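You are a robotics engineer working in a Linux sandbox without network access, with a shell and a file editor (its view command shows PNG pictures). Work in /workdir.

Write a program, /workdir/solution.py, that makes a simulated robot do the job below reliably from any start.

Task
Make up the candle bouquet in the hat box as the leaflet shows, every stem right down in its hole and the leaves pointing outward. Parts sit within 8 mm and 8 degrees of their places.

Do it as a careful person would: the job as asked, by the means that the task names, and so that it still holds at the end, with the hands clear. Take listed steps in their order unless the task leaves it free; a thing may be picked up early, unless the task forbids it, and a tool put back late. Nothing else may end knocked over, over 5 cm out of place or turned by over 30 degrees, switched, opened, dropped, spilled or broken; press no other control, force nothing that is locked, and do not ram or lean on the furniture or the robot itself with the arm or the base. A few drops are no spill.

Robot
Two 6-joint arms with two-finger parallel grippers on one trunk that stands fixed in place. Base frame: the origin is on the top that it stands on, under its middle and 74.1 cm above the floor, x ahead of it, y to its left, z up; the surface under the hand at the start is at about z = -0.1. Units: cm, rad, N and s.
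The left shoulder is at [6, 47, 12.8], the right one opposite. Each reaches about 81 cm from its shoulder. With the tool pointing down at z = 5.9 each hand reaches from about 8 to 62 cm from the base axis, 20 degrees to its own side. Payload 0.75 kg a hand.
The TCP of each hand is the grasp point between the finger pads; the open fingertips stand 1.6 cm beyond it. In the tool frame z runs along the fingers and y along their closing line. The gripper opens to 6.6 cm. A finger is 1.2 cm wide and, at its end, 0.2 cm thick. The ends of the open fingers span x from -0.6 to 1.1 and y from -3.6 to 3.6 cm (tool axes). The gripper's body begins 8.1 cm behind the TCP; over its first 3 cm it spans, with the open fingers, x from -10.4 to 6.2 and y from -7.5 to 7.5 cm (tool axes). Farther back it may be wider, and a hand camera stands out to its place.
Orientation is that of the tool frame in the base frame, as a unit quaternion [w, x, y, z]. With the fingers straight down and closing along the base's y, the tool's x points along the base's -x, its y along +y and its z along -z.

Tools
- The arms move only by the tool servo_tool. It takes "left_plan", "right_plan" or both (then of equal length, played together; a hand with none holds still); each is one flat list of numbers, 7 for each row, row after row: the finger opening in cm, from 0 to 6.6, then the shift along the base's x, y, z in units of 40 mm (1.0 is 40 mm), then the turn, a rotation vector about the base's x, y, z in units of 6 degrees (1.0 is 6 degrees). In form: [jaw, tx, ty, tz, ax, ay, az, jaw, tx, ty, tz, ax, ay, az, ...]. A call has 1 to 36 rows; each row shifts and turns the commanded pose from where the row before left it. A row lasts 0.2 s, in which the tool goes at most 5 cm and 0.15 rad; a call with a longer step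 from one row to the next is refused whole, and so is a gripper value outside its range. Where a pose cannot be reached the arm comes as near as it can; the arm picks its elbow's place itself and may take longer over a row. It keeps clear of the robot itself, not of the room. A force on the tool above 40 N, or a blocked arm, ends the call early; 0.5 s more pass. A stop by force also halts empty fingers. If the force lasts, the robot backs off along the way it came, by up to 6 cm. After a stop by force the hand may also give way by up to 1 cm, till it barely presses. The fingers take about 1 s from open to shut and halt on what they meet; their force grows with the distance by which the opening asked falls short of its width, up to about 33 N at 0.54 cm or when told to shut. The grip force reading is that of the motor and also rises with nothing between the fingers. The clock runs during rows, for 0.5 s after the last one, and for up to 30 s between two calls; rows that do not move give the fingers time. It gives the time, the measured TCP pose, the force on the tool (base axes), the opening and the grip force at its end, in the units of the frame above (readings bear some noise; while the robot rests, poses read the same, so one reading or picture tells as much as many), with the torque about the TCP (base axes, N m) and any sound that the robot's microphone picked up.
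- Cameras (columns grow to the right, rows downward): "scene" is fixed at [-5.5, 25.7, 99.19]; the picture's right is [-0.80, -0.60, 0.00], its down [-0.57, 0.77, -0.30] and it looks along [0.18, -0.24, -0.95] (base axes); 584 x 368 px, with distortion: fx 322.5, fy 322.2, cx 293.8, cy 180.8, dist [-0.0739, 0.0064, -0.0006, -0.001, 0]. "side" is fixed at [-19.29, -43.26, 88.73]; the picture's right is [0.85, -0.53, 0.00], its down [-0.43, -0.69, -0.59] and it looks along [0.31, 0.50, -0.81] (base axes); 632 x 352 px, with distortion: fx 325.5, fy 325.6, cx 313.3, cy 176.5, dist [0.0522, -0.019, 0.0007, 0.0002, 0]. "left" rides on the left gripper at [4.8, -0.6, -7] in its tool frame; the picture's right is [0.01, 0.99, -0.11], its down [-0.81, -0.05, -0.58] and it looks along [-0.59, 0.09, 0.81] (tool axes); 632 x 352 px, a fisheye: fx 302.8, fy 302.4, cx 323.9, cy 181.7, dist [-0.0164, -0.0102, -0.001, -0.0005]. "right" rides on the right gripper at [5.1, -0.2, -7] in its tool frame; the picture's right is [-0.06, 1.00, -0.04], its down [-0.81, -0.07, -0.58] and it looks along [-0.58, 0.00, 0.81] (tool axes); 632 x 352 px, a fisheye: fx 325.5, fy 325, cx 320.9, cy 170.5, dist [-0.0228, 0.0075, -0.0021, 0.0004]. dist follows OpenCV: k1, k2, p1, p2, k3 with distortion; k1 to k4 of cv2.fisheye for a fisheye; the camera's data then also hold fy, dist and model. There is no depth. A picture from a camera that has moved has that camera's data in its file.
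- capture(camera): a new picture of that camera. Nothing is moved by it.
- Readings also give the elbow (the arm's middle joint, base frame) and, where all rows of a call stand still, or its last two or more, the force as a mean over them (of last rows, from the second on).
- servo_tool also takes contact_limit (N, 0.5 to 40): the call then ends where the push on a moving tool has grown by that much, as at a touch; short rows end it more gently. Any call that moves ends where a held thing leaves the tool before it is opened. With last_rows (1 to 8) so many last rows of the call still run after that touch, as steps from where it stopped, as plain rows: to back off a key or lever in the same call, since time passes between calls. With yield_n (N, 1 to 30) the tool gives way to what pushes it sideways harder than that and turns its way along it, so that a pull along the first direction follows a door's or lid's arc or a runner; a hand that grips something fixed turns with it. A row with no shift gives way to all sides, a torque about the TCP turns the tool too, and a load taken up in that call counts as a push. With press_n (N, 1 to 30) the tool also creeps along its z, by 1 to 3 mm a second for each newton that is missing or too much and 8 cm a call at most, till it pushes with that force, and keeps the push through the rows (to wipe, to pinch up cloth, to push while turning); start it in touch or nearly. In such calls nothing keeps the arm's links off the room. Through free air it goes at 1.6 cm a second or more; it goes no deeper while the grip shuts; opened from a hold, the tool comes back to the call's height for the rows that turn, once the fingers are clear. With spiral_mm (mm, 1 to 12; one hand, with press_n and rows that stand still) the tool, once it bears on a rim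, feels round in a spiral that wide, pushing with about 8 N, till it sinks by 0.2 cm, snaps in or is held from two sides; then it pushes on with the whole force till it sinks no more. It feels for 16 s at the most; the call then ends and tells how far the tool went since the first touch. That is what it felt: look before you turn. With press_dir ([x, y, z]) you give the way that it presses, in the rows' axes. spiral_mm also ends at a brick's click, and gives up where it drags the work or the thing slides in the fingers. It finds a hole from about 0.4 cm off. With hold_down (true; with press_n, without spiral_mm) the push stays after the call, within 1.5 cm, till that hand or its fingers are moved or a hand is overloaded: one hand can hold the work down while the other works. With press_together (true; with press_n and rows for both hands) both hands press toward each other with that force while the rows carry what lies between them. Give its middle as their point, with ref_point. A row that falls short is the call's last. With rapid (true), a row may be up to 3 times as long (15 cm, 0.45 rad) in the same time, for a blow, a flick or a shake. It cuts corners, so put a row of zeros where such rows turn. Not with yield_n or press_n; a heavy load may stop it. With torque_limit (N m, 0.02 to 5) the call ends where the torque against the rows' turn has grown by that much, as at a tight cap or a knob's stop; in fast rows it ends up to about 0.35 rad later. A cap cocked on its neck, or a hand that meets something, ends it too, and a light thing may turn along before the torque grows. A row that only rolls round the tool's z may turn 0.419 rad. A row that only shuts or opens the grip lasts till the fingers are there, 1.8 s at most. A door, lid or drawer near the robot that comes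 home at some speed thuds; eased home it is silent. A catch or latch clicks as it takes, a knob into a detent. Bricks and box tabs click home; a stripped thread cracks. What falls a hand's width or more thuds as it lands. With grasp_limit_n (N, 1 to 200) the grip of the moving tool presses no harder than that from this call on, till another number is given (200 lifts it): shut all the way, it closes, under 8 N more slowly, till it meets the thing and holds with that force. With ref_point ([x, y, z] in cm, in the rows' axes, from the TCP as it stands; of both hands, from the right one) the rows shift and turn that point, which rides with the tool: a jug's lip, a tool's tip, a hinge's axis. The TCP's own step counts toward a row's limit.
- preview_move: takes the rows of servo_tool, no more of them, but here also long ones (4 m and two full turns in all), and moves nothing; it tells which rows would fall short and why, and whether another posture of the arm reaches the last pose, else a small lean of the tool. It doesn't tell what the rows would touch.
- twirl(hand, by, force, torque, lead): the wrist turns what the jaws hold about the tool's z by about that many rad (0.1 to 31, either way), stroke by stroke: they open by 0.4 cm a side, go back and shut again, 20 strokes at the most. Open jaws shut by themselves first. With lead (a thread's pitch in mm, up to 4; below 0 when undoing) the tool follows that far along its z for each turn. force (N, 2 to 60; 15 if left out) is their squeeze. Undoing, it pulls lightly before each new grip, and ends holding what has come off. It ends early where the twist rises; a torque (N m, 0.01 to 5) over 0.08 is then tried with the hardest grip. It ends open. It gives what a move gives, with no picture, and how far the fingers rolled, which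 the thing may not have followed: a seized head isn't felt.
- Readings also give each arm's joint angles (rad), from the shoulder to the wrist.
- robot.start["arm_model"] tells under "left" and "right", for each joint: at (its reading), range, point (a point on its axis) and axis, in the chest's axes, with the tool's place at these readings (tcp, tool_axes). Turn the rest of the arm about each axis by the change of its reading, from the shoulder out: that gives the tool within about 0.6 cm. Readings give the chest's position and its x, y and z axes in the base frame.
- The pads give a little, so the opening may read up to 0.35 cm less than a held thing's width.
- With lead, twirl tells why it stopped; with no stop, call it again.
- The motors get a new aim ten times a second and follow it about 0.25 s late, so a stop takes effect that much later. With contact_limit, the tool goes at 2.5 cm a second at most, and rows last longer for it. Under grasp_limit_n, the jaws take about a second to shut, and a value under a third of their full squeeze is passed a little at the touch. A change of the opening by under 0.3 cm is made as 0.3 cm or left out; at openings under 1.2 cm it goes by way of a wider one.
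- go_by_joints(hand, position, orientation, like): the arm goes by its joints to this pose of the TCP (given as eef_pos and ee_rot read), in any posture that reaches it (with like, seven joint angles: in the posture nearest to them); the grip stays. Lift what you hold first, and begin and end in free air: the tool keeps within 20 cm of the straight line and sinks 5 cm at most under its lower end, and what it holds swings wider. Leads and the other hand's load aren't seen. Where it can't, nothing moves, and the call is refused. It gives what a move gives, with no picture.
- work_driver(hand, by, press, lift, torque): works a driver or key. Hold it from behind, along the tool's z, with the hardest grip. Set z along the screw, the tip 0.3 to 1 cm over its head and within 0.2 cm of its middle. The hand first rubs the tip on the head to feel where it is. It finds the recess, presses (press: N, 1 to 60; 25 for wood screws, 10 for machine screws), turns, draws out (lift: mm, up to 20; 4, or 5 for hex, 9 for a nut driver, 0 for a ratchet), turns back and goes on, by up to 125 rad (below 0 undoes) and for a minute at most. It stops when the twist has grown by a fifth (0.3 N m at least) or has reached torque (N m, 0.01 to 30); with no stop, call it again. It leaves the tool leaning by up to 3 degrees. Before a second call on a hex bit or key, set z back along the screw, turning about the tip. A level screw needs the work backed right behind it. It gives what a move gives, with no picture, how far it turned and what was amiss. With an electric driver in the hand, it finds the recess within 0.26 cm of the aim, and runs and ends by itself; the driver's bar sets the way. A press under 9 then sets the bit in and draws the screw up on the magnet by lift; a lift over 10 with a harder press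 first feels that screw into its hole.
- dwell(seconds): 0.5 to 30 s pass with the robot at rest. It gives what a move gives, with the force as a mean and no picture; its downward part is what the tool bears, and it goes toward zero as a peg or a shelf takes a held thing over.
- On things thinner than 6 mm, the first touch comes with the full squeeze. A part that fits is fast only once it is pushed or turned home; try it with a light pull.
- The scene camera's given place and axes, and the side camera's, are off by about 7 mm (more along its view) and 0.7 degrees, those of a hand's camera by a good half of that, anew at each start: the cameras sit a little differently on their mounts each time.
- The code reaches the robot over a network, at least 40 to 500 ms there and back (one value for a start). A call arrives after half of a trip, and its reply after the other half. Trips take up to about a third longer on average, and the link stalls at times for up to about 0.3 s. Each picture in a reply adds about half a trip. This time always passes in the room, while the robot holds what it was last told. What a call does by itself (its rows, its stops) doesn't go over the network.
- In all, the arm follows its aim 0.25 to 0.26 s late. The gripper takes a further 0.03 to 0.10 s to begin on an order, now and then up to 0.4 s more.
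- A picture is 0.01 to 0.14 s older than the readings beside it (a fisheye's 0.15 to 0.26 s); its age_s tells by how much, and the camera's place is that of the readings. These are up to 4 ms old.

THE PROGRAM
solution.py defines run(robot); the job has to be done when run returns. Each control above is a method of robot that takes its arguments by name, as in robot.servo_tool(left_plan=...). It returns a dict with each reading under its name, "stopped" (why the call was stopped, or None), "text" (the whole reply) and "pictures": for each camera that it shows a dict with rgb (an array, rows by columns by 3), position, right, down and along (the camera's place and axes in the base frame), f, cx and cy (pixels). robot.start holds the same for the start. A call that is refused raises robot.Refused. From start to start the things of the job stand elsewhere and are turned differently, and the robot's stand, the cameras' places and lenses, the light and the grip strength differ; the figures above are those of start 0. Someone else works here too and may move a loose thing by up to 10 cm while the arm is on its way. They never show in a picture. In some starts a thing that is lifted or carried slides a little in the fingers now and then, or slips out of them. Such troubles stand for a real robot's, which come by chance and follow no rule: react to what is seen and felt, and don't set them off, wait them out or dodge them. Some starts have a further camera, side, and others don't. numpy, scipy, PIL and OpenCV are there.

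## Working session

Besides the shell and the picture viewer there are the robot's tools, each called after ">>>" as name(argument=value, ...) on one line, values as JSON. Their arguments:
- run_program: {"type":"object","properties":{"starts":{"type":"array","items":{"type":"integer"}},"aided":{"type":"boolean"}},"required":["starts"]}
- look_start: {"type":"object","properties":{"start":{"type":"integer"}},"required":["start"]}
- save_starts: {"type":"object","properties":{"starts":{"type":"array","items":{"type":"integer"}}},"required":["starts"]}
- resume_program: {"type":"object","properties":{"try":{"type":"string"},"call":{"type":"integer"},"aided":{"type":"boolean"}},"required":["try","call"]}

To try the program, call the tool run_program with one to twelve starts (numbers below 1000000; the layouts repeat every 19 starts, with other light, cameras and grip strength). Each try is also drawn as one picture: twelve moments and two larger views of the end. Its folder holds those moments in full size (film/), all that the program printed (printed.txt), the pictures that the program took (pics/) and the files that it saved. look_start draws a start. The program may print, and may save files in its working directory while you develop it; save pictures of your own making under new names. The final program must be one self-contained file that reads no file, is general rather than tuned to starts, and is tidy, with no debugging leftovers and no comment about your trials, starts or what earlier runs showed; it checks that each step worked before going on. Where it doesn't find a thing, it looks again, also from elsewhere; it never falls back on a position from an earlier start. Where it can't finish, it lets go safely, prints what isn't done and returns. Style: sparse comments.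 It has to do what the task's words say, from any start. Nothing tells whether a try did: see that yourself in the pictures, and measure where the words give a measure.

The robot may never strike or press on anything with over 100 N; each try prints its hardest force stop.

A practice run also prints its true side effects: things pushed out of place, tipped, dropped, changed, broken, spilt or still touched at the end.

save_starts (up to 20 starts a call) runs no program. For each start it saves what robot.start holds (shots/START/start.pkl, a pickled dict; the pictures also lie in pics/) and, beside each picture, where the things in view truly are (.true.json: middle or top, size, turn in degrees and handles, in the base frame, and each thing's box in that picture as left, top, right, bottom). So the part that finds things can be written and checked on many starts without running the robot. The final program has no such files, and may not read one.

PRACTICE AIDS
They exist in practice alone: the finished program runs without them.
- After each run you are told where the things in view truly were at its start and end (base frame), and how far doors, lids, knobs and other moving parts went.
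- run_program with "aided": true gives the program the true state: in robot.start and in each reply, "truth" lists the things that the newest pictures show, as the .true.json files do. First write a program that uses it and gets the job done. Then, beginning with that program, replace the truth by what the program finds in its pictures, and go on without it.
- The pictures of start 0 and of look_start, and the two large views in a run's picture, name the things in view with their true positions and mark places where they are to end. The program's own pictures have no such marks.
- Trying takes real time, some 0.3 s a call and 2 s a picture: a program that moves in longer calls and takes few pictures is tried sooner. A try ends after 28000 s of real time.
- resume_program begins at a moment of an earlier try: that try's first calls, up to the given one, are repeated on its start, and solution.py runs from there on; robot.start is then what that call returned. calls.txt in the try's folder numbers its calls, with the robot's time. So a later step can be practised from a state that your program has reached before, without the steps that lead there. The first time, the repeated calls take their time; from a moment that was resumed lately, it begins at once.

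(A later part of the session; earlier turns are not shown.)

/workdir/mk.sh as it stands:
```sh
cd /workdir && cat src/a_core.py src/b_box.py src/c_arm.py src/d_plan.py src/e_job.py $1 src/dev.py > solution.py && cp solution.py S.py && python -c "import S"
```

```bash
cd /workdir && cat src/b_box.py
```

```text
# ---------------------------------------------------------------- the hat box and the racks

class Board:
    """Something with a pattern of upright holes, at a pose (x, y, z, yaw)."""

    def __init__(self, pattern, finder, pose, covered=()):
        self.pattern, self.finder, self.covered = pattern, finder, covered
        self.pose = np.array(pose, float)

    def holes(self, pose=None):
        x, y, z, yaw = self.pose if pose is None else pose
        flat = complex(x, y) + self.pattern * np.exp(1j * yaw)
        return np.c_[flat.real, flat.imag, np.full(len(flat), z)]

    def showing(self):
        return np.array([n for n in range(len(self.pattern)) if n not in self.covered], int)

    def spots(self, view):
        return view.at_height(self.finder(view, self.pose[:3]), self.pose[2])

    def name(self, spots, tolerance):
        """The spots that lie on a hole, and the numbers of those holes."""
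        numbers = self.showing()
        spot, hole = np.nonzero(norm(spots[:, None] - self.holes()[numbers]) < tolerance)
        return spots[spot], numbers[hole]

    def search(self, spots, middle, doubt):
        """Lay the pattern over the spots, near a middle that is known to within doubt."""
        if not len(spots):
            self.pose[:2] = middle[:2]
            return
        seen = spots[:, 0] + 1j * spots[:, 1]
        fits = []
        for twist in np.arange(-90, 90, 1.5) * DEG:
            pattern = self.pattern[self.showing()] * np.exp(1j * (self.pose[3] + twist))
            middles = seen[:, None] - pattern
            tried = middles.ravel()
            gaps = abs(middles - tried[:, None, None]).min(2)
            cost = (np.minimum(gaps / 0.8, 1).sum(1) + 0.5 * abs(twist)
                    + (abs(tried - complex(*middle[:2])) / doubt) ** 2)
            best = tried[cost.argmin()]
            fits.append((cost.min(), best.real, best.imag, self.pose[2], self.pose[3] + twist))
        self.pose = np.array(min(fits)[1:])

    def adjust(self, spots, numbers):
        """Shift and turn the pose a little, onto spots of known holes."""
        holes = self.holes()[numbers]
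        middle = holes.mean(0)
        levers, misses = holes - middle, spots - holes
        twist = np.cross(levers, misses)[:, 2].sum() / ((levers ** 2).sum() + 15)
        place = spots.mean(0) + rot_z(twist) @ (self.pose[:3] - middle)
        self.pose = np.r_[place, self.pose[3] + twist]

    def track(self, view):
        """Follow a small shift. Gives the holes seen, by number; none if the board isn't there."""
        all_spots = self.spots(view)
        spots, numbers = self.name(all_spots, 1.0)
        log('   track', len(all_spots), numbers, (spots - self.holes()[numbers])[:, :2].mean(0) if len(spots) else '')
        if len(spots) <= len(all_spots) / 2:
            return {}
        self.adjust(spots, numbers)
        return dict(zip(numbers, spots))


def spot_box(views, z):
    """The middle of the green disc, or None."""
    grid = plane_grid(np.array([18.0, 0.0, z]), 30, 36, 0.25)
    foam = np.mean([foam_likeness(sample(blur(view.rgb, 0.8), view.project(grid)))
                    * view.shows(view.project(grid)) for view in views], 0)
    score = ring_mean(foam, 0, 38) - 0.5 * ring_mean(foam, 40, 48)
    best = peak(score)
    log('   spot', grid[best], score[best])
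    return grid[best] if score[best] > 0.08 else None


def foam_holes(view, near):
    """Pixels of the dark round spots that have foam all round them."""
    grid = plane_grid(near, 13, 13, 0.05)
    pixels = view.project(grid)
    top = sample(view.rgb, pixels)
    light = blur(top[..., 1], 1.2)
    foam = (np.mean(tints(blur(top, 2)), 0) < -0.06) & view.shows(pixels)
    around = ring_mean(light, 12, 15) + 1
    spread = np.sqrt(np.maximum(ring_mean(light ** 2, 12, 15) - (around - 1) ** 2, 0)) / around
    dark = 1 - ring_mean(light, 0, 4) / around
    steep = unit(grid - view.place)[..., 2] < -0.62
    good = (dark > 0.3) & (ring_mean(foam, 12, 15) > 0.85) & (spread < 0.25 * dark) & steep
    found = []
    for i, j in np.argwhere(good & (dark == cv2.dilate(dark, np.ones((21, 21))))):
        if min(i, j) < 10 or max(i, j) >= len(grid) - 10:
            continue
        window = np.s_[i - 9:i + 10, j - 9:j + 10]
        depth = 1 - light[window] / around[i, j]
        weight = ramp(depth / depth.max(), 0.45, 0.7)
        found.append(view.project(np.tensordot(weight, grid[window], 2) / weight.sum()))
    return np.array(found).reshape(-1, 2)


def wood_holes(view, near):
    """Pixels of the dark round spots in wood. Their far sides don't count: stems cover them."""
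    grid = plane_grid(near, 24, 20, 0.08)
    pixels = view.project(grid)
    smooth = blur(view.rgb, 0.7)
    light = smooth[..., 0]
    wood = light * is_wood(smooth) * view.clear
    core = ring_mean(sample(light, pixels), 0, 3.5)
    steep = unit(grid - view.place)[..., 2] < -0.6
    likely = (core < 0.75 * ring_mean(sample(wood, pixels), 7, 9)) & view.shows(pixels) & steep
    spokes = level(bearing(grid[likely] - view.place)[:, None] + np.linspace(70, 290, 9) * DEG)
    around = sample(wood, view.project(grid[likely][:, None] + 0.65 * spokes)).min(1, initial=255)
    dark = np.zeros_like(core)
    dark[likely] = 1 - core[likely] / (around + 1)
    radii = np.arange(0.01, 0.7, 0.02)
    found = []
    for middle in grid[(dark > 0.35) & (dark == cv2.dilate(dark, np.ones((17, 17))))]:
        spokes = level(bearing(middle - view.place) + np.linspace(70, 290, 15) * DEG)
        circle = np.c_[spokes[:, :2], np.ones(len(spokes))]
        for _ in range(3):
            profile = sample(light, view.project(middle + radii[:, None, None] * spokes))
            floor = np.median(profile[:10])
            inside = ramp(profile, np.maximum(profile[-3:].mean(0), floor + 1), floor)
            edge = 0.02 * ramp(inside, 0.3, 0.7).sum(0)
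            fit = np.linalg.lstsq(circle, edge, rcond=None)[0]
            middle = middle + (*fit[:2], 0)
        if 0.25 < fit[2] < 0.46 and np.std(circle @ fit - edge) < 0.035:
            found.append(view.project(middle))
    return np.array(found).reshape(-1, 2)


# ---------------------------------------------------------------- stems in pictures

def blade_points(out, across):
    """Points of a leaf's blade from its stem's tip; across is -1 and 1 at the edges."""
    out, across = np.meshgrid(out, across)
    half = np.interp(out, (0.4, 1.0, 1.7, 2.4, 3.2, 4.0, 4.6), (0.3, 0.9, 1.35, 1.45, 1.15, 0.55, 0.1))
    return np.stack([out, across * half, 6.26 + 0.595 * out], -1).reshape(-1, 3)


def blade_direction(view, tip, near=0.0, within=np.pi):
    """The way that an upright leaf's blade points, and how well it fits (up to 1)."""
    green = greenness(blur(view.rgb, 0.8))
    angles = near + np.arange(-within, within, 0.5 * DEG)
    turns = np.array([rot_z(angle).T for angle in angles])
    out = np.linspace(1.2, 4.4, 17)
    score = 0
    for across, sign in (((-0.9, -0.7, -0.4, 0.4, 0.7, 0.9), 1), ((-1.6, -1.3, -1.1, 1.1, 1.3, 1.6), -1)):
        pixels = view.project(tip + blade_points(out, across) @ turns)
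        shown = view.shows(pixels)
        score += sign * ((sample(green, pixels) - 0.4) * shown).sum(1) / (shown.sum(1) + 10)
    return angles[score.argmax()], score.max()


def presence(views, kind, tip):
    """How well the pictures show an upright stem of this kind at tip (up to 1)."""
    height, radius = max(kind.head, key=lambda ring: ring[1])
    scores = []
    for view in views:
        pixels = view.project(plane_grid(tip + height * UP, radius / 2, radius / 2, radius / 8))
        shown = view.shows(pixels)
        if shown.mean() > 0.7 and kind is LEAF:
            scores.append(blade_direction(view, tip)[1])
        elif shown.mean() > 0.7:
            scores.append(petal_likeness(kind, sample(blur(view.rgb, 1.0), pixels[shown])).mean())
    return np.median(scores) if scores else 0.0


def find_tip(view, kind, expected):
    """The tip of the held stem in the tool frame, seen against the foam, or None."""
    place, axes = view.tool
    grip = np.array(kind.grip_point)
    length, along = norm(expected - grip), unit(expected - grip)

    def pixel(point):
        return view.project(place + point @ axes.T)

    head = [expected - height * along + (radius + 0.2, 0, 0) for height, radius in kind.head]
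    base, aim = pixel(grip), pixel(expected)
    rows = np.arange(pixel(np.array(head))[:, 1].min(), 1, -0.5)
    share = (rows - base[1]) / (aim[1] - base[1])
    halves = [norm(pixel(point + (0, STEM_RADIUS, 0)) - pixel(point)) for point in (grip, expected)]
    half = np.interp(share, (0, 1), halves)
    columns = base[0] + (aim[0] - base[0] + np.arange(-40, 40.1, 0.5)[:, None]) * share
    red, green, blue = cv2.split(blur(view.rgb, 0.8) + 10)

    def darkness(image):
        """For each line from the head and each row, how much darker it is than both its sides."""
        at = [sample(image, np.dstack(np.broadcast_arrays(columns + k * half, rows)))
              for k in (-1.7, -0.55, 0.55, 1.7)]
        return np.minimum(at[0] - at[1], at[3] - at[2])

    # Colour shows the stem against any ground, but fades toward the tip, which mirrors the foam.
    coloured, plain = darkness(1.6 * np.log(red + blue) - np.log(green)), darkness(np.log(red + blue))
    runs = np.cumsum(np.sqrt(np.clip(coloured, 0, 1)) - 0.22, 1)
    line = runs.max(1).argmax()
    profile = np.maximum(coloured[line], plain[line])
    end = np.cumsum(np.clip(profile, 0, 0.14) - 0.07).argmax()
    if end < 8:
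        log('   tip none')
        return None
    last = slice(end - 8, end + 1)
    end += np.cumsum(profile[last] - 0.45 * profile[last].max()).argmax() - 8
    found = np.array([columns[line, end], rows[end] + 0.25 * half[end]])
    if rows[end] < 4 and aim[1] < found[1]:
        found = base + (found - base) * (aim[1] - base[1]) / (found[1] - base[1])
    ray, eye = view.rays(found) @ axes, (view.place - place) @ axes - grip
    tip = grip + eye + ray * (np.sqrt(max((eye @ ray) ** 2 - eye @ eye + length ** 2, 0)) - eye @ ray)
    log('   tip', np.median(profile[:end + 1]), tip - expected, found)
    return tip


def shift_in_hand(before, after, kind):
    """By how many pixels the held thing has moved between two pictures."""
    place, axes = before.tool
    x, y = before.project(place + axes @ (kind.grip_point - 0.8 * UP)).round().astype(int)
    half = 12 if kind is LEAF else 28
    first, second = (blur(view.rgb.sum(2), 1.0) for view in (before, after))
    patch = first[y - 40:y + 41, x - half:x + half + 1]
    around = second[y - 80:y + 81, x - half - 15:x + half + 16]
    match = cv2.matchTemplate(around, patch, cv2.TM_CCOEFF_NORMED)
    log('   shift', np.array(peak(match)) - (40, 15), match.max())
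    return norm(np.array(peak(match)) - (40, 15))
```

```bash
cd /workdir && cat src/c_arm.py
```

```text
# ---------------------------------------------------------------- the arms

def finger_edges(opening, sign):
    """Three edges that outline a fingertip for the hand camera, in the tool frame."""
    y = opening / 2
    return np.array([[(1.13, y + 0.83, 0.1), (0.83, y + 0.18, 1.6)],
                     [(0.83, y, 1.6), (-0.16, y, 1.6)],
                     [(-0.16, y, 1.6), (-1.23, y + 0.29, -1.4)]]) * (1, sign, 1)


def finger_hull(opening, sign):
    corners = [(x, opening / 2 + y, z)
               for z, xs, ys in ((1.6, (-0.2, 0.85), (0, 0.2)),
                                 (-3.0, (-1.8, 2.2), (0.3, 3.2)),
                                 (-6.5, (-2.4, 2.4), (0.1, 3.5)))
               for x in xs for y in ys]
    return np.array(corners) * (1, sign, 1)


class Arm:
    """One arm with its camera. Poses are true ones: readings plus the calibrated errors."""

    def __init__(self, robot, side):
        self.robot, self.side = robot, side
        self.sign = 1 if side == "left" else -1
        model = robot.start["arm_model"][side]
        chest = np.array(robot.start["chest position"])
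        self.shoulder = chest + model["point"][1]
        self.error = np.zeros(12)  # joint offsets, then the camera's shift and turn on its mount
        self.slack = np.zeros(6)
        self.jaw = OPEN
        self.box = self.rack = None
        self.tip = None  # of the held stem, in the tool frame
        self.note(robot.start)
        self.lens = view = View(robot.start["pictures"][side])
        axes = Rotation.from_matrix(np.array(model["tool_axes"]).T).as_matrix()
        self.mount = axes.T @ (view.place - chest - model["tcp"]), axes.T @ view.axes

    def forward(self, q):
        axes = rot_z(q[0]) @ rot_y(q[1])
        elbow = self.shoulder + axes @ UPPER_ARM
        axes = axes @ rot_y(q[2])
        wrist = elbow + FOREARM * axes[:, 2]
        axes = axes @ rot_z(q[3]) @ rot_y(q[4]) @ rot_z(q[5])
        return wrist + HAND * axes[:, 2], axes

    def inverse(self, place, axes):
        wrist = place - HAND * axes[:, 2] - self.shoulder
        d, upper = norm(wrist), norm(UPPER_ARM)
        crook = np.arctan2(UPPER_ARM[0], UPPER_ARM[2])
        at_shoulder = np.arccos(min((upper ** 2 + d * d - FOREARM ** 2) / (2 * upper * d), 1))
        at_elbow = np.arccos(min((d * d - upper ** 2 - FOREARM ** 2) / (2 * upper * FOREARM), 1))
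        q = [bearing(wrist), np.arccos(wrist[2] / d) - at_shoulder - crook, at_elbow + crook]
        m = (rot_z(q[0]) @ rot_y(q[1] + q[2])).T @ axes
        return np.array(q + [np.arctan2(m[1, 2], m[0, 2]), np.arccos(np.clip(m[2, 2], -1, 1)),
                             np.arctan2(m[2, 1], -m[2, 0])])

    def note(self, reply):
        q = np.delete(reply[self.side + "_joint angles"], 2)
        q[[0, 3, 5]] *= -self.sign
        # The place is read more finely than the joints are.
        place = self.forward(q)[0]
        slope = np.array([self.forward(q + 1e-5 * e)[0] - place for e in np.eye(6)]).T / 1e-5
        miss = reply[self.side + "_eef_pos"] - place
        self.reading = q + slope.T @ np.linalg.solve(slope @ slope.T + 60 * np.eye(3), miss)
        self.width = reply[self.side + "_grip_width"]
        self.force = np.array(reply[self.side + "_contact_force"])

    @property
    def joints(self):
        return self.reading + self.error[:6]

    @property
    def pose(self):
        return self.forward(self.joints)

    @property
    def lowest(self):
        return FINGERTIPS if self.tip is None else self.tip

    def camera_on_tool(self, error=None):
        error = self.error if error is None else error
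        return self.mount[0] + error[6:9], turn(error[9:12]) @ self.mount[1]

    def sight(self, pixel, distance):
        """The point of the tool frame that shows at a pixel."""
        offset, facing = self.camera_on_tool()
        return offset + distance * facing @ (self.lens.rays(np.array(pixel)) @ self.lens.axes)

    def aim(self, view, error=None):
        """Give a picture of this hand its true camera pose."""
        error = self.error if error is None else error
        place, axes = view.tool = self.forward(view.reading + error[:6])
        offset, facing = self.camera_on_tool(error)
        view.place, view.axes = place + axes @ offset, axes @ facing
        return view

    def look(self):
        view = View(self.robot.capture(camera=self.side)["pictures"][self.side])
        axes = view.axes @ self.mount[1].T
        view.reading = (self.inverse(view.place - axes @ self.mount[0], axes) + self.reading) / 2
        place, axes = self.aim(view).tool
        for sign in (1, -1):
            hull = finger_hull(self.width, sign)
            hull = (hull[:, None] + hull[None]).reshape(-1, 3) / 2
            outline = cv2.convexHull(view.project(place + hull @ axes.T).round().astype(np.int32))
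            cv2.fillConvexPoly(view.clear, outline, 0)
        view.clear = cv2.erode(view.clear, np.ones((5, 5)))
        return view

    def send(self, rows, **options):
        for first in range(0, len(rows), 36):
            plan = [float(value) for row in rows[first:first + 36] for value in row]
            reply = self.robot.servo_tool(**{self.side + "_plan": plan}, **options)
            self.note(reply)
            if self.tip is not None and self.jaw == 0 and (
                    "left the tool" in (reply["stopped"] or "") or self.width < 0.25):
                raise Slipped
            if reply["stopped"]:
                raise Trouble(reply["stopped"])

    def follow(self, path, step, rest=1):
        """Run along path(0..1), which gives true joint angles, leading each joint by its play."""
        count = 2
        while True:
            share = np.linspace(0, 1, count + 1)
            share -= 0.5 * np.sin(2 * np.pi * share) / (2 * np.pi)
            wanted = np.array([path(s) for s in share]) - self.error[:6]
            wanted[0] = self.reading
            shifts, turns = self.steps(wanted)
            excess = max(norm(shifts).max() / step, norm(turns).max() / 0.115)
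            if excess <= 1:
                break
            count = max(count + 1, int(count * excess))
            if count > 200:
                raise Trouble("no smooth way for the arm")
        sag, play = map(np.array, zip(*map(self.give, wanted)))
        slack = [self.slack]
        for change in np.diff(wanted, axis=0) / play[1:]:
            slack.append(np.clip(slack[-1] + np.clip(10 * change, -1, 1), -1, 1))
        rows = [[self.jaw, *shift / 4, *swing / (6 * DEG)]
                for shift, swing in zip(*self.steps(wanted + sag + play * slack))]
        self.send(rows + rest * [[self.jaw] + 6 * [0]])
        self.slack = np.clip(slack[-1] + (wanted[-1] - self.reading) / play[-1], -1, 1)

    def give(self, q):
        """How far the joints sag behind their aim, and how far friction holds them off it."""
        out = norm((self.forward(q)[0] - self.shoulder)[:2])
        return (np.array([0, 0.002 - 0.00048 * out, -0.007, 0, 0, 0]),
                np.array([0.002, 0.0055 + 0.00024 * out, 0.008, 0.002, 0.0035, 0.003]))

    def steps(self, joints):
        places, axes = map(np.array, zip(*map(self.forward, joints)))
        return np.diff(places, axis=0), turn_vector(axes[1:] @ axes[:-1].transpose(0, 2, 1))

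    def where(self, point):
        place, axes = self.pose
        return place + axes @ point

    def reach(self, point, target, axes):
        """Joints that put a point of the hand on target, tilting about it as little as needed."""
        across = level(bearing(target - self.shoulder) + np.pi / 2)

        def joints(tilt):
            tilted = turn(tilt * across) @ axes
            return self.inverse(target - tilted @ point, tilted)

        for spare, most in ((lambda q: q[1] - SHOULDER_BACK, 0.9),
                            (lambda q: min(q[2] - ELBOW_STRAIGHT, WRIST_BENT - q[4]), -0.9)):
            if spare(joints(0)) < 0:
                if spare(joints(most)) < 0:
                    raise Trouble("out of reach")
                return joints(brentq(lambda tilt: spare(joints(tilt)), 0, most, xtol=1e-4))
        return joints(0)

    def swing(self, point, target, axes):
        """Go by the joints, with the point changing its height evenly."""
        start, end, height = self.joints, self.reach(point, target, axes), self.where(point)[2]
        end[5] = np.clip(end[5], -ROLL_END, ROLL_END)

        def path(s):
            place, axes = self.forward(start + s * (end - start))
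            place[2] = height + s * (target[2] - height) - axes[2] @ point
            return self.inverse(place, axes)

        self.follow(path, 3.7)

    def slide(self, point, target, axes, step=2.5, rest=1):
        """Move a point of the hand in a straight line."""
        start, facing = self.where(point), self.pose[1]
        swing = turn_vector(axes @ facing.T)
        rest_of_tilt = self.joints - self.reach(point, start, facing)
        self.follow(lambda s: (1 - s) * rest_of_tilt + self.reach(
            point, start + s * (target - start), turn(min(1.5 * s, 1) * swing) @ facing), step, rest)

    def settle(self, point, target, axes, across=0.1, height=0.2):
        """Nudge the hand, against the joints' friction, until a point of it is on target."""
        for _ in range(7):
            miss, facing = target - self.where(point), self.pose[1]
            askew = norm(turn_vector(axes @ facing.T)) > 1.0 * DEG
            log('      settle', miss, norm(turn_vector(axes @ facing.T)) / DEG)
            if norm(miss[:2]) < across and abs(miss[2]) < height and not askew:
                return
            self.slide(point, target - 0.15 * miss, axes if askew else facing, rest=0)
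        if norm(target - self.where(point)) > 2 * (across + height):
            raise Trouble("the hand doesn't get to its place")

    def set_jaw(self, opening, **options):
        self.jaw = opening
        self.send(3 * [[opening] + 6 * [0]], **options)

    def find_fingertips(self, views):
        """Where the open fingertips show, as (point in the tool frame, pixel) pairs."""
        image = blur(np.mean([view.rgb[..., 1] for view in views], 0), 0.7)
        offset, facing = self.camera_on_tool()
        share = np.linspace(0.1, 0.9, 9)[:, None, None]
        found = []
        for sign in (1, -1):
            edges = finger_edges(OPEN, sign)
            rim = views[0].pixels((edges[:, 0] * (1 - share) + edges[:, 1] * share - offset) @ facing)
            outward = unit(rim[-1] - rim[0])[:, ::-1] * (-sign, sign)
            shift = np.zeros(2)
            for reach, step, gap in ((45, 1.0, 2.0), (1.5, 0.1, 1.0)):
                shifts = shift + plane_grid(np.zeros(3), reach, reach, step)[..., :2]
                at = shifts[:, :, None, None] + rim
                contrast = sample(image, at + gap * outward) - sample(image, at - gap * outward)
                shift = shifts[peak(contrast.sum((2, 3)))]
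            found.append((edges[1].mean(0), rim[4, 1] + shift))
        return found

    def calibrate(self, sightings, fingertips=()):
        """Fit the arm's errors and its boards to sightings (view, board, pixels, hole numbers)."""
        boards = [board for board in (self.box, self.rack) if board]
        spread = np.array([0.035, 0.012, 0.012] + 3 * [0.035] + 3 * [0.4] + 3 * [0.008]
                          + len(boards) * [5, 5, 1, 1])
        poses = np.concatenate([board.pose for board in boards])

        def misses(x):
            holes = {board: board.holes(pose) for board, pose in zip(boards, x[12:].reshape(-1, 4))}
            offset, facing = self.camera_on_tool(x)
            return ([self.aim(view, x).project(holes[board][numbers]) - pixels
                     for view, board, pixels, numbers in sightings]
                    + [2 * (sightings[0][0].pixels((point - offset) @ facing) - pixel)
                       for point, pixel in fingertips])

        def residuals(x):
            drift = 0.5 * (x - np.r_[np.zeros(12), poses]) / spread
            return np.concatenate([drift] + [miss.ravel() for miss in misses(x)])

        fit = least_squares(residuals, np.r_[self.error, poses], loss="soft_l1", x_scale=spread,
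                            max_nfev=40).x
        worst = max(np.median(norm(miss)) for miss in misses(fit))
        log('   fit', len(sightings[-1][2]), fit[12:16], worst)
        if worst > 1.6:
            raise Trouble("the pictures of the holes don't agree")
        self.error = fit[:12]
        for board, pose in zip(boards, fit[12:].reshape(-1, 4)):
            board.pose = pose
```

```bash
cd /workdir && cat src/d_plan.py
```

```text
# ---------------------------------------------------------------- choosing grips

@dataclass(eq=False)
class Stem:
    kind: Kind
    arm: Arm
    slot: int
    blade: float = 0.0  # a leaf's direction against its rack


@dataclass
class Move:
    cost: float
    stem: Stem
    hole: int
    lean: float
    take_side: float  # the camera's side against the rack
    put_side: float  # and against the box


def stem_balls(kind, tip, blade):
    """Balls (x, y, z, radius) that fill out an upright stem."""
    balls = [(0, 0, height, radius) for height, radius in kind.head]
    if kind is LEAF:
        points = blade_points((1.5, 2.5, 3.5, 4.2), (-0.6, 0.6)) @ rot_z(blade).T
        balls += [(*point, 0.7) for point in points]
    else:
        balls.append((0, 0, kind.top - 0.6, 0.6))
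    return np.array(balls) + (*tip, 0)


def hand_points(arm, opening):
    """Points on the outside of the fingers, the camera and the gripper's body."""
    fingers = [(x, sign * (opening / 2 + y), 1.6 - h)
               for h in np.arange(0, 6.1, 1.0) for sign in (1, -1)
               for x in (-0.2 - 0.36 * h, 0.3, 0.85 + 0.3 * h) for y in (0.08 * h, 0.2 + 0.47 * h)]
    camera = arm.camera_on_tool()[0] + list(itertools.product((-0.6, 1.5), (-0.8, 0.8), (0.6,)))
    rail = list(itertools.product((-3.5, -0.5, 2.5), np.linspace(-7.5, 7.5, 9), (-7, -10)))
    bracket = list(itertools.product((-10.5, -7), (-2.5, 0, 2.5), (-8.5, -14)))
    return np.vstack([fingers, camera, rail, bracket])


def pose_cost(arm, kind, tip, axes, rise, points, balls):
    """How awkward it is to hold an upright stem at tip and to raise it from there."""
    place = tip + kind.grip_height * UP - axes @ kind.grip_point
    q = arm.inverse(place + rise * UP, axes)
    gap = (norm((place + points @ axes.T)[:, None] - balls[:, :3]) - balls[:, 3]).min()
    spares = np.array([(q[1] - SHOULDER_BACK) / 0.05, (q[2] - ELBOW_STRAIGHT) / 0.2,
                       (WRIST_BENT - q[4]) / 0.08, (ROLL_END - abs(q[5])) / 0.12, gap / 1.0])
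    return 4 * (np.maximum(1 - spares, 0) ** 2).sum() + 20 * (spares < 0).sum() + 0.03 * q[5] ** 2


def plan_moves(stem, holes, balls):
    """For each hole, the lean and the sides from which a stem is best taken and put in."""
    arm, kind = stem.arm, stem.kind
    wide, narrow = hand_points(arm, wide_opening(kind)), hand_points(arm, release_opening(kind))

    @functools.cache
    def take(side, lean):
        tip = arm.rack.holes()[stem.slot] - RACK_DEPTH * UP
        return pose_cost(arm, kind, tip, hand_axes(arm.rack.pose[3] + side, lean), RACK_DEPTH, wide, balls)

    def put(hole, side, lean):
        tip = arm.box.holes()[hole] - BOX_DEPTH * UP
        return pose_cost(arm, kind, tip, hand_axes(arm.box.pose[3] + side, lean), BOX_DEPTH + 1, narrow, balls)

    def options(hole):
        outward = np.angle(BOX_HOLES[hole])
        sides = np.arange(-180, 180, 15) * DEG
        for extra in np.arange(-4, 17, 2) * DEG:
            lean = kind.lean + extra
            cost = (extra / (3 * DEG if extra < 0 else 5 * DEG)) ** 2
            if kind is LEAF:
                # The blade is frail, so it has to point out between the fingers.
                for skew in np.arange(-20, 21, 5) * DEG:
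                    taken, placed = stem.blade + np.pi + skew, outward + np.pi + skew
                    yield Move(cost + (skew / (10 * DEG)) ** 2 + take(taken, lean) + put(hole, placed, lean),
                               stem, hole, lean, taken, placed)
            else:
                # From outside the bouquet the camera sees the hole past the other flowers.
                taking, taken = min((take(side, lean), side) for side in sides)
                putting, placed = min(
                    (put(hole, outward + side, lean) + (hole > 0) * (side / (30 * DEG)) ** 2, outward + side)
                    for side in sides if hole == 0 or abs(side) < 80 * DEG)
                yield Move(cost + taking + putting, stem, hole, lean, taken, placed)

    return [min(options(hole), key=lambda move: move.cost) for hole in holes]


def wide_opening(kind):
    return min(kind.grip_width + 3.2, OPEN)


def release_opening(kind):
    return 3.6 if kind is LEAF else kind.grip_width + 1.4
```

```bash
cd /workdir && cat src/e_job.py; cat src/dev.py
```

```text
# ---------------------------------------------------------------- the job

def attempt(step, *arguments, tries=3):
    """Do a step, and do it again where it fails."""
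    for _ in range(tries - 1):
        try:
            return step(*arguments)
        except Trouble as trouble:
            log('RETRY', step.__name__, trouble)
    return step(*arguments)


class Florist:
    def __init__(self, robot):
        self.robot = robot
        self.arms = [Arm(robot, side) for side in ("left", "right")]
        self.waiting = []
        self.filled = set()
        self.active = None

    # ------------------------------------------------------------ getting about

    def rise(self, arm):
        here = arm.where(arm.lowest)
        if here[2] < CEILING - 0.5:
            arm.slide(arm.lowest, np.r_[here[:2], CEILING], arm.pose[1], 3.5, rest=0)

    def travel(self, arm, target, axes):
        """Bring the lowest point of the hand or of its load to target, over all that stands about."""
        self.call_up(arm)
        self.rise(arm)
        arm.swing(arm.lowest, np.r_[target[:2], max(target[2], CEILING)], axes)
        if target[2] < CEILING:
            arm.slide(arm.lowest, target, axes, 3.0)

    def park(self, arm):
        self.rise(arm)
        place = np.array([28, 33 * arm.sign, CEILING + 1])
        arm.swing(arm.lowest, place, hand_axes(bearing(arm.shoulder - place) - 0.5 * arm.joints[5]))

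    def call_up(self, arm):
        """Only one arm at a time leaves its own side."""
        if self.active not in (None, arm):
            self.park(self.active)
        self.active = arm

    def look_at(self, arm, target, side, lean, distance=17, floor=CEILING):
        """A picture with the target above the fingertips, and beside the load if there is one."""
        self.call_up(arm)
        if floor >= CEILING:
            self.rise(arm)
        offset, facing = arm.camera_on_tool()
        column, row = arm.lens.pixels((FINGERTIPS - offset) @ facing)
        pixel = (column, 0.68 * row) if arm.tip is None else (column + 70, 0.42 * row)
        while True:
            sight = arm.sight(pixel, distance)
            place, axes = arm.forward(arm.reach(sight, target, hand_axes(side, lean)))
            lowest = place + axes @ arm.lowest
            if lowest[2] >= floor:
                arm.swing(arm.lowest, lowest, axes)
                return arm.look()
            distance += 1

    # ------------------------------------------------------------ finding things

    def overview(self, z):
        """The middle of the box as the fixed cameras see it, with the arms out of the way."""
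        self.call_up(None)
        cameras = [name for name in ("scene", "side") if name in self.robot.start["pictures"]]
        views = [View(self.robot.capture(camera=name)["pictures"][name]) for name in cameras]
        middle = spot_box(views, z)
        if middle is None:
            arm = self.arms[0]
            middle = spot_box([self.look_at(arm, np.array([19, y, z]), np.pi / 2, 10 * DEG, 32)
                               for y in (8, -4)], z)
        if middle is None:
            raise Trouble("the hat box isn't to be seen")
        return middle

    def study_box(self, arm):
        arm.error, arm.rack = np.zeros(12), None
        yaw = next((other.box.pose[3] for other in self.arms if other.rack), 0.0)
        arm.box = box = Board(BOX_HOLES, foam_holes, np.r_[self.overview(BOX_HEIGHT), yaw], self.filled)
        toward = bearing(arm.shoulder - box.pose[:3])
        sightings = []
        for roll, distance, lean in ((0, 26, 0), (0, 31, 20), (1.2, 17, 0), (2.3, 19, -5), (0, 17, 12),
                                     (-2.3, 17, 0), (-1.2, 22, 5), (0, 26, 0)):
            view = self.look_at(arm, box.pose[:3], toward + roll * arm.sign, lean * DEG, distance, 12)
            spots = box.spots(view)
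            if not sightings:
                box.search(spots, box.pose, 5.0)
            spots, numbers = box.name(spots, 1.4)
            if len(spots) < 4:
                box.search(box.spots(view), box.pose, 3.0)
                spots, numbers = box.name(box.spots(view), 1.0)
            if len(spots) < 4:
                raise Trouble("the holes of the box aren't to be seen")
            sightings.append((view, box, view.project(spots), numbers))
            arm.calibrate(sightings)
        return sightings

    def study_rack(self, arm):
        rack, seen = arm.rack, []
        for along, roll, distance, lean in ((0, 0, 34, 0), (-6, 0.3, 28, 0), (6, -0.3, 28, 0),
                                            (3, -1.5, 30, 10), (0, -2.4, 30, 8)):
            side = rack.pose[3] + arm.sign * (np.pi / 2 + roll)
            view = self.look_at(arm, rack.pose[:3] + along * level(rack.pose[3]), side, lean * DEG, distance)
            seen.append((view, rack.spots(view)))
            rack.search(np.vstack([spots for _, spots in seen]), rack.pose, 12.0)
        named = [(view, *rack.name(spots, 0.7)) for view, spots in seen]
        found = np.concatenate([numbers for *_, numbers in named])
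        log('rack', rack.pose, len(found), sum(len(spots) for _, spots in seen), len(set(found)))
        if len(set(found)) < 7 or len(found) < 0.8 * sum(len(spots) for _, spots in seen):
            raise Trouble("the holes of the rack aren't to be seen")
        return [(view, rack, view.project(spots), numbers) for view, spots, numbers in named if len(spots)]

    def calibrate(self, arm):
        at_box = self.study_box(arm)
        fingertips = arm.find_fingertips([view for view, *_ in at_box])
        arm.calibrate(at_box, fingertips)
        halfway = (arm.shoulder[:2] + arm.box.pose[:2]) / 2
        arm.rack = Board(RACK_HOLES, wood_holes, (*halfway, arm.box.pose[2] - BOX_HEIGHT + RACK_HEIGHT, 0))
        at_rack = self.study_rack(arm)
        arm.calibrate(at_box + at_rack, fingertips)
        log('CAL', arm.side, arm.box.pose, arm.rack.pose, arm.error[:6] / DEG, arm.error[6:9], arm.error[9:] / DEG)
        keep('cal', arm.side, arm.error, arm.box.pose, arm.rack.pose, fingertips)
        return [view for view, *_ in at_rack]

    def take_stock(self):
        """Find out which stem stands in which slot."""
        slots = []
        for arm in self.arms:
            views = attempt(self.calibrate, arm, tries=4)
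            slots += [(arm, slot, hole - RACK_DEPTH * UP, views) for slot, hole in enumerate(arm.rack.holes())]
        scores = [{kind: presence(views, kind, tip) for kind in ORDER} for *_, tip, views in slots]
        table = np.array([[score[kind] for kind in HOLE_KINDS] for score in scores])
        rows, columns = linear_sum_assignment(-table)
        log('stock', ' '.join('%s%.2f' % (HOLE_KINDS[c].name[0], table[r, c]) for r, c in zip(rows, columns)))
        if table[rows, columns].min() < 0.12:
            raise Trouble("not all the stems are to be seen in the racks")
        for (arm, slot, tip, views), column in zip(slots, columns):
            blade = max((blade_direction(view, tip) for view in views), key=lambda fit: fit[1])[0]
            self.waiting.append(Stem(HOLE_KINDS[column], arm, slot, blade - arm.rack.pose[3]))

    def sight_hole(self, arm, hole, side, lean):
        """Make sure from above where a free hole of the box is, wherever the box now stands."""
        box = arm.box
        if hole in box.track(self.look_at(arm, box.holes()[hole], box.pose[3] + side, lean)):
            return
        log('REFIND box')
        box.pose[:3] = middle = self.overview(box.pose[2])
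        outward = box.pose[3] + np.angle(BOX_HOLES[hole])
        views = [self.look_at(arm, middle, bearing(arm.shoulder - middle), 0.0),
                 self.look_at(arm, box.holes()[hole], outward, 5 * DEG)]
        box.search(np.vstack([box.spots(view) for view in views]), middle, 2.0)
        if hole not in box.track(self.look_at(arm, box.holes()[hole], box.pose[3] + side, lean)):
            raise Trouble("the hole in the box isn't to be seen")

    def sight_stem(self, stem, side):
        arm, rack = stem.arm, stem.arm.rack
        view = self.look_at(arm, rack.holes()[stem.slot], rack.pose[3] + side, 5 * DEG)
        seen = rack.track(view)
        there = presence([view], stem.kind, rack.holes()[stem.slot] - RACK_DEPTH * UP)
        log('   there', there)
        if not seen or there < 0.1:
            self.study_rack(arm)
            raise Trouble("a %s isn't in its slot" % stem.kind.name)

    # ------------------------------------------------------------ taking and putting

    def take(self, move):
        stem = move.stem
        arm, kind, rack = stem.arm, stem.kind, stem.arm.rack
        arm.jaw = wide_opening(kind)
        self.sight_stem(stem, move.take_side)
        axes = hand_axes(rack.pose[3] + move.take_side, move.lean)
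        grip = rack.holes()[stem.slot] + (kind.grip_height - RACK_DEPTH) * UP
        self.travel(arm, grip + 5 * UP + axes @ (FINGERTIPS - kind.grip_point), axes)
        arm.slide(kind.grip_point, grip + 0.1 * UP, axes, 1.5)
        if not rack.track(arm.look()):
            raise Trouble("the rack isn't where it was")
        foot = rack.holes()[stem.slot] - RACK_DEPTH * UP
        arm.settle(kind.grip_point, foot + kind.grip_height * UP, axes)
        arm.set_jaw(0, grasp_limit_n=SQUEEZE)
        log('   width', arm.width)
        if abs(arm.width - kind.grip_width) > 0.4:
            arm.set_jaw(wide_opening(kind))
            raise Trouble("the fingers didn't close on the %s" % kind.name)
        place, axes = arm.pose
        arm.tip = (foot - place) @ axes
        self.held = arm.look()
        self.waiting.remove(stem)
        arm.slide(arm.tip, foot + (RACK_DEPTH + 1) * UP, axes, 0.8, rest=0)

    def insert(self, move):
        arm, kind, box = move.stem.arm, move.stem.kind, move.stem.arm.box
        self.sight_hole(arm, move.hole, move.put_side, min(move.lean, 8 * DEG))
        side = box.pose[3] + move.put_side
        axes = hand_axes(side, move.lean)
        self.travel(arm, box.holes()[move.hole] + 2 * UP + 1.3 * axes[:, 1] + 0.6 * level(side), axes)
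        view = arm.look()
        seen = box.track(view)
        tip = find_tip(view, kind, arm.tip)
        shift_in_hand(self.held, view, kind)
        keep('tip', kind.name, arm.tip, tip, move.hole, box.pose)
        if not seen or tip is None:
            raise Trouble("the stem's tip or its hole isn't to be seen")
        hole = seen.get(move.hole, box.holes()[move.hole])
        axes = turn(np.cross(axes @ unit(tip - kind.grip_point), -UP)) @ axes
        arm.slide(tip, hole + 1.1 * UP, axes, 0.6, rest=0)
        arm.settle(tip, hole + 1.0 * UP, axes, 0.08, 0.3)
        for depth in (0.6, 1.8, BOX_DEPTH) + (kind is not LEAF) * (4.1,):
            arm.slide(tip, hole - depth * UP, axes, 0.5, rest=0)
            log('   in', depth, arm.where(tip) - hole, arm.force)
            if arm.where(tip)[2] > hole[2] - depth + 0.4:
                break
        if depth < 2:
            arm.slide(tip, hole + 2 * UP, axes, 0.8, rest=0)
            raise Trouble("the stem doesn't go into its hole")
        shift_in_hand(view, arm.look(), kind)

    def release(self, move):
        arm, kind, box = move.stem.arm, move.stem.kind, move.stem.arm.box
        arm.set_jaw(release_opening(kind))
        arm.tip = None
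        self.filled.add(move.hole)
        if kind is LEAF:
            self.point_outward(arm, move.hole)
        arm.slide(FINGERTIPS, arm.where(FINGERTIPS) + 4.5 * UP, arm.pose[1], 1.2)
        arm.look()
        check(self.robot, arm, move)

    def point_outward(self, arm, hole):
        """Turn the leaf that stands between the open fingers until its blade points outward."""
        foot = arm.box.holes()[hole] - BOX_DEPTH * UP
        outward = arm.box.pose[3] + np.angle(BOX_HOLES[hole])
        for _ in range(4):
            blade, fit = blade_direction(arm.look(), foot, outward, 45 * DEG)
            log('   blade', (blade - outward) / DEG, fit)
            if abs(blade - outward) < 3 * DEG or fit < 0.25:
                return
            arm.settle(LEAF.grip_point, foot + LEAF.grip_height * UP, arm.pose[1])
            arm.set_jaw(0, grasp_limit_n=SQUEEZE)
            arm.slide(LEAF.grip_point, foot + (LEAF.grip_height + 0.1) * UP, rot_z(outward - blade) @ arm.pose[1])
            arm.set_jaw(release_opening(LEAF))

    # ------------------------------------------------------------ the order of work

    def obstacles(self, stem):
        arm = stem.arm
        slots, holes = arm.rack.holes() - RACK_DEPTH * UP, arm.box.holes() - BOX_DEPTH * UP
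        return np.vstack(
            [TRUNK]
            + [stem_balls(other.kind, slots[other.slot], arm.rack.pose[3] + other.blade)
               for other in self.waiting if other.arm is arm and other is not stem]
            + [stem_balls(HOLE_KINDS[hole], holes[hole], bearing(holes[hole] - holes[0]))
               for hole in self.filled])

    def next_move(self, kind):
        stems = [stem for stem in self.waiting if stem.kind is kind]
        holes = [hole for hole, wanted in enumerate(HOLE_KINDS)
                 if wanted is kind and hole not in self.filled]
        if not stems or not holes:
            return None
        table = [plan_moves(stem, holes, self.obstacles(stem)) for stem in stems]
        pairs = linear_sum_assignment([[move.cost for move in row] for row in table])
        return min((table[i][j] for i, j in zip(*pairs)),
                   key=lambda move: (move.stem.arm is not self.active, move.cost))

    def work(self):
        for arm in self.arms:
            self.park(arm)
        attempt(self.take_stock, tries=2)
        for kind in ORDER:
            while move := self.next_move(kind):
                log('MOVE', kind.name, move.stem.arm.side, 'slot', move.stem.slot, 'hole', move.hole, 'cost', move.cost, wrap(np.array([move.lean, move.take_side, move.put_side - np.angle(BOX_HOLES[move.hole])])) / DEG)
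                attempt(self.take, move)
                attempt(self.insert, move)
                self.release(move)
        self.call_up(None)


def run(robot):
    Florist(robot).work()


# ================================================================ development harness
import pickle as _pickle, traceback as _tb, time as _time
np.set_printoptions(suppress=True, precision=2, linewidth=200)
_LOG = {'calls': [], 'views': [], 'txt': [], 'obj': [], 'np': 0}
def log(*a):
    _LOG['txt'].append('[%d p%d] ' % (len(_LOG['calls']), _LOG.get('np', 0) - 1) + ' '.join(str(round(float(x), 2)) if isinstance(x, (float, np.floating)) else str(x) for x in a))
def keep(tag, *a):
    import copy
    _LOG['obj'].append((tag, _LOG.get('np', 0) - 1, copy.deepcopy(a)))
class _Rec:
    def __init__(s, robot): s.r = robot; s.start = robot.start; s.Refused = robot.Refused; s.truth = robot.start.get('truth'); s.keys = set(robot.start)
    def __getattr__(s, name):
        def f(**k):
            r = getattr(s.r, name)(**k)
            d = {a: b for a, b in r.items() if a not in ('pictures', 'text')}
            d['pictures'] = {c: {a: b for a, b in p.items() if a != 'rgb'} for c, p in r['pictures'].items()}
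            _LOG['np'] = _LOG.get('np', 0) + len(r['pictures'])
            _LOG['calls'].append((name, k, d))
            if r.get('truth'): s.truth = r['truth']
            odd = {a: b for a, b in r.items() if a not in s.keys and 'allow a turn' not in a and a not in ('taken', 'stops so far') and 'so far' not in a and 'mean force' not in a}
            if (odd or r['stopped']) and name != 'preview_move': log('ODD', odd, r['stopped'])
            return r
        return f
_look = Arm.look
def _look2(self):
    v = _look(self)
    _LOG['views'].append((_LOG['np'] - 1, self.side, v.place, v.axes, v.tool, self.width, v.reading, self.error.copy()))
    return v
Arm.look = _look2
_run = run
def run(robot):
    t = _time.time(); c = _time.process_time()
    _LOG['start'] = {a: b for a, b in robot.start.items()}
    try:
        _run(_Rec(robot))
    except Exception:
        log(_tb.format_exc()); print(_tb.format_exc()[-100:])
    log('real', _time.time() - t, 'cpu', _time.process_time() - c)
    if not getattr(robot, '__dict__', {}).get('offline'):
        _pickle.dump(_LOG, open('log.pkl', 'wb')); open('log.txt', 'w').write('\n'.join(_LOG['txt']) + '\n')

def check(robot, arm, move):
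    T = getattr(robot, 'truth', None)
    if not T or move.stem.kind is WHITE: return
    b = [t for t in T if t['name'] == 'hat box'] or [t for t in robot.start['truth'] if t['name'] == 'hat box']; b = b[0]
    yaw = arm.box.pose[3] + wrap((b['yaw'] + 90) * DEG - arm.box.pose[3], 72 * DEG)
    h = arm.box.holes((*b['centre'], yaw))[move.hole]; a = yaw + np.angle(BOX_HOLES[move.hole])
    if move.stem.kind is LEAF: h = h + 2.05 * level(a)
    t = min([t for t in T if t['name'] != 'hat box'], key=lambda t: norm(np.array(t['centre'])[:2] - h[:2]))
    log('   TRUE', t['name'], np.array(t['centre'])[:2] - h[:2], 'foot', t['foot_top_z'][0] - b['foot_top_z'][0], 'tilt', t['tilt'], 'yaw', wrap(t['yaw'] * DEG - a) / DEG if move.stem.kind is LEAF else '', 'box', b['centre'], b['yaw'])
```

```bash
cd /workdir && cat ld.py th.py tt.py; ls runs; cat runs/012_start4/printed.txt | tail -20; cat start0/pics/000_scene.true.json 2>/dev/null | head -c 1500; ls start0 start0/pics
```

```text
import pickle, json, numpy as np, cv2, glob
def st(i): return pickle.load(open(f'shots/{i}/start.pkl','rb'))
def tr(i):
    out=[]
    for f in glob.glob(f'shots/{i}/pics/*.true.json'):
        for t in json.load(open(f))['things']:
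            if not any(t['name']==o['name'] and t.get('centre')==o.get('centre') for o in out): out.append(t)
    return out
def sv(n,rgb,s=1):
    if s!=1: rgb=cv2.resize(rgb,None,fx=s,fy=s,interpolation=cv2.INTER_CUBIC)
    cv2.imwrite(f'/workdir/v/{n}.png',rgb[...,::-1] if rgb.ndim==3 else rgb)
def grid(ims,c):
    h=max(i.shape[0] for i in ims); w=max(i.shape[1] for i in ims)
    r=(len(ims)+c-1)//c
    o=np.zeros((r*h,c*w,3),np.uint8)
    for k,i in enumerate(ims): o[k//c*h:k//c*h+i.shape[0],k%c*w:k%c*w+i.shape[1]]=i if i.ndim==3 else i[...,None]
    return o
import os
def pics(run):
    d=glob.glob(f'/workdir/runs/{run}*')[0] if not os.path.isdir(f'/workdir/runs/{run}') else f'/workdir/runs/{run}'
    return sorted([f for f in glob.glob(d+'/pics/*.png') if int(os.path.basename(f).split('_')[0])>0],key=lambda f:int(os.path.basename(f).split('_')[0]))
def pic(run,k):
    f=pics(run)[k]; p=json.load(open(f[:-3]+'json')); p['rgb']=cv2.imread(f)[...,::-1].copy(); return p
def show(run,ks,c=3,s=1,crop=None):
    o=[]
    for k in ks:
        im=pic(run,k)['rgb']
        if crop: im=im[crop[1]:crop[3],crop[0]:crop[2]].copy()
        cv2.putText(im,str(k),(2,14),0,.5,(255,255,0),1); o.append(im)
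    sv('a',grid(o,c),s)
def rlog(run):
    d=glob.glob(f'/workdir/runs/{run}*')[0] if not os.path.isdir(f'/workdir/runs/{run}') else f'/workdir/runs/{run}'
    return pickle.load(open(d+'/log.pkl','rb'))
def rview(S,run,k,L=None):
    L=L or rlog(run); v=S.View(pic(run,k))
    for r in L['views']:
        if r[0]==k: v.side,v.place,v.axes,v.tool,v.width,v.reading,v.error=r[1:]
    return v
import sys,re
from ld import *
import S
from S import *
o=[]; n=0
for run in sys.argv[2:]:
    L=rlog(run); txt=L['txt']; cal={a[0]:a for t,k,a in L['obj'] if t=='cal'}; filled=set(); hole=None; held=False; stat=np.zeros(4,int)
    for i,t in enumerate(txt):
        k=int(re.match(r'\[\d+ p(-?\d+)',t).group(1))
        if 'MOVE' in t:
            if hole is not None: filled.add(hole)
            slot,hole=map(int,re.search(r'slot (\d+) hole (\d+)',t).groups()); held=False
        if 'width' in t: held=True
        if '  track' not in t or held!=(sys.argv[1]=='box'): continue
        v=rview(S,run,k,L); P,A=v.tool
        for sg in (1,-1):
            h=finger_hull(v.width,sg); h=(h[:,None]+h[None]).reshape(-1,3)/2
            cv2.fillConvexPoly(v.clear,cv2.convexHull(v.project(P+h@A.T).round().astype(np.int32)),0)
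        v.clear=cv2.erode(v.clear,np.ones((5,5)))
        B=Board(BOX_HOLES,foam_holes,cal[v.side][2],filled) if held else Board(RACK_HOLES,wood_holes,cal[v.side][3])
        sp=B.spots(v); _,num=B.name(sp,1.0)
        miss=(hole not in num) if held else not len(num); false=len(sp)-len(num); stat+=(1,len(num),miss,false)
        if miss or false:
            im=v.rgb.astype(np.uint8)
            for p in v.project(sp): cv2.circle(im,tuple(p.astype(int)),11,(0,255,255),1)
            cv2.circle(im,tuple(v.project(B.holes()[hole if held else slot]).astype(int)),15,(255,255,0),1)
            cv2.putText(im,run[4:]+':%d'%k,(122,155),0,.5,(255,255,0),1); o.append(im[:160,120:520])
    print(run,'views, hits, missed, false',stat)
if o: sv('b',grid(o[:24],4))
import sys
from ld import *
import S
from S import *
o=[]
for run in sys.argv[2:]:
    L=rlog(run)
    for tag,k,a in L['obj']:
        if tag!='tip' or a[0][0] not in sys.argv[1]: continue
        v=rview(S,run,k,L); kind=[x for x in ORDER if x.name==a[0]][0]
        tip=find_tip(v,kind,a[1]); P,A=v.tool; s=2
        c=v.project(P+A@np.array(kind.grip_point)); x0=int(c[0])-60
        im=cv2.resize(v.rgb[:100,x0:x0+120].astype(np.uint8),None,fx=s,fy=s,interpolation=cv2.INTER_CUBIC)
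        for t,col in ((a[1],(0,0,255)),(tip,(255,255,0))):
            if t is not None: cv2.circle(im,tuple(((v.project(P+A@t)-(x0,0)+.5)*s).astype(int)),2,col,-1)
        cv2.putText(im,run.split('start')[1]+':%d '%k+S._LOG['txt'][-1].split('tip')[1].split(']')[0][:18],(2,195),0,.42,(255,255,0),1); o.append(im)
sv('a',grid(o,7))
002_start1
003_start0
004_start0
004_start1
004_start9
005_start3
007_start0
008_start0
009_start0
010_start0
011_start0
011_start13
011_start5
012_start0
012_start13
012_start4
012_start5
 tip or its hole isn't to be seen")
<run_path>.Trouble: the stem's tip or its hole isn't to be seen

start0:
pics

start0/pics:
000_left.json
000_left.png
000_right.json
000_right.png
000_scene.json
000_scene.png
000_side.json
000_side.png
```

View /workdir/start0/pics/000_scene.png

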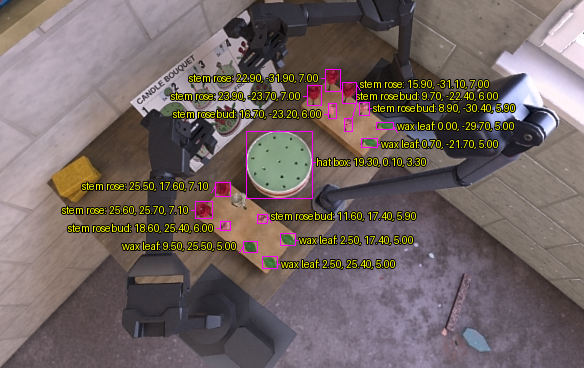

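```bash
cd /workdir && sh mk.sh && time python th.py rack 012_start5 012_start0 012_start4 012_start13 011_start5 011_start0 011_start13
```

```text
012_start5 views, hits, missed, false [4 8 0 0]
012_start0 views, hits, missed, false [12 23  2  0]
012_start4 views, hits, missed, false [26 84  0  0]
012_start13 views, hits, missed, false [22 63  0  0]
011_start5 views, hits, missed, false [0 0 0 0]
011_start0 views, hits, missed, false [12 21  1  0]
011_start13 views, hits, missed, false [10 19  1  0]
real	0m5.719s
user	0m5.443s
sys	0m0.583s
```

```bash
cd /workdir && grep -v "settle" runs/012_start4/log.txt | sed -n 1,200p | cut -c1-150 | awk 'NR>22 && NR<70'
```

```text
[49 p24]    fit 16 [19.04 -5.15  5.23  0.06] 0.46
[59 p29] rack [ 11.65 -29.43   2.73  -0.1 ] 25 25 8
[59 p29]    fit 8 [19.05 -5.13  5.29  0.06] 0.44
[59 p29] CAL right [19.05 -5.13  5.29  0.06] [ 11.64 -29.41   2.74  -0.09] [-0.   -0.23  0.74 -0.17  0.13  1.13] [-0.05 -0.23  0.3 ] [-0.42 -0.29 -0.4
[59 p29] stock l0.56 l0.52 b0.98 l0.57 r0.98 b1.00 r0.94 r0.99 l0.39 l0.39 b1.00 b0.99 r0.96 b0.99 r0.98 w0.30
[59 p29] MOVE leaf right slot 1 hole 7 cost 0.3 [  16.     -0.19 -180.  ]
[61 p30]    track 3 [0 1 2] [-0.01 -0.02]
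[61 p30]    there 0.42
[65 p31]    track 2 [0 1] [-0.05 -0.08]
[68 p31]    width 0.96
[73 p33]    track 8 [ 8  3 12  2  7  1 11  6] [-0.    0.09]
[76 p34]    track 3 [12  7 11] [-0.03 -0.09]
[76 p34]    tip 0.45 [-0.02 -0.1   0.01] [352.62  81.17]
[76 p34]    shift [ 3 15] 0.42
[80 p34]    in 0.6 [ 0.05  0.03 -0.43] [0.2 2.  2.8]
[81 p34]    in 1.8 [ 0.07  0.03 -1.9 ] [0.9 1.8 1.6]
[82 p34]    in 3.4 [ 0.05 -0.05 -3.41] [0.9 1.4 5.3]
[83 p35]    shift [-1  0] 0.91
[85 p36]    blade -1.5 0.43
[87 p37]    TRUE wax leaf [-0.   -0.04] foot 2.6 tilt 2 yaw 1.0 box [19.5, -5.0, 2.7] -86.0
[87 p37] MOVE leaf right slot 0 hole 10 cost 18.97 [  32.     19.81 -160.  ]
[90 p38]    track 3 [0 1 2] [0.07 0.1 ]
[90 p38]    there 0.47
[94 p39]    track 2 [0 1] [-0.05 -0.1 ]
[96 p39]    width 0.96
[102 p41]    track 8 [14  0  5 10  1 11 15  6] [0.06 0.02]
[105 p42]    track 2 [10 15] [-0.02 -0.  ]
[105 p42]    tip 0.47 [ 0.3  -0.02 -0.19] [353.05  43.65]
[105 p42]    shift [ 4 -3] 0.8
[107 p42]    in 0.6 [ 0.13  0.03 -0.33] [1.8 1.5 3.5]
[108 p42]    in 1.8 [ 0.04  0.03 -1.77] [1.1 0.8 2.8]
[109 p42]    in 3.4 [ 0.04 -0.02 -3.35] [2.1 2.9 6.2]
[110 p43]    shift [-1  1] 0.94
[112 p44]    blade 5.0 0.51
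[116 p45]    blade -2.5 0.5
[118 p46]    TRUE wax leaf [-0.18 -0.1 ] foot 2.6 tilt 2 yaw -2.0 box [19.5, -5.1, 2.7] -86.0
[118 p46] MOVE leaf left slot 0 hole 6 cost 0.18 [  16.    2. -180.]
[122 p47]    track 3 [0 1 3] [ 0.01 -0.04]
[122 p47]    there 0.54
[126 p48]    track 2 [0 1] [-0.1   0.06]
[127 p48]    width 0.96
[133 p50]    track 8 [ 2  5  1 11 15  6] [-0.03 -0.13]
[136 p51]    track 5 [ 1 11 15  6] [0.   0.08]
[136 p51]    tip 0.48 [ 0.05  0.   -0.01] [274.    76.14]
[136 p51]    shift [ 5 -1] 0.64
[140 p51]    in 0.6 [ 0.06  0.09 -0.62] [ 1.1 -1.8  3.1]
[141 p51]    in 1.8 [ 0.01  0.04 -2.09] [ 0.9 -4.   2.4]
```

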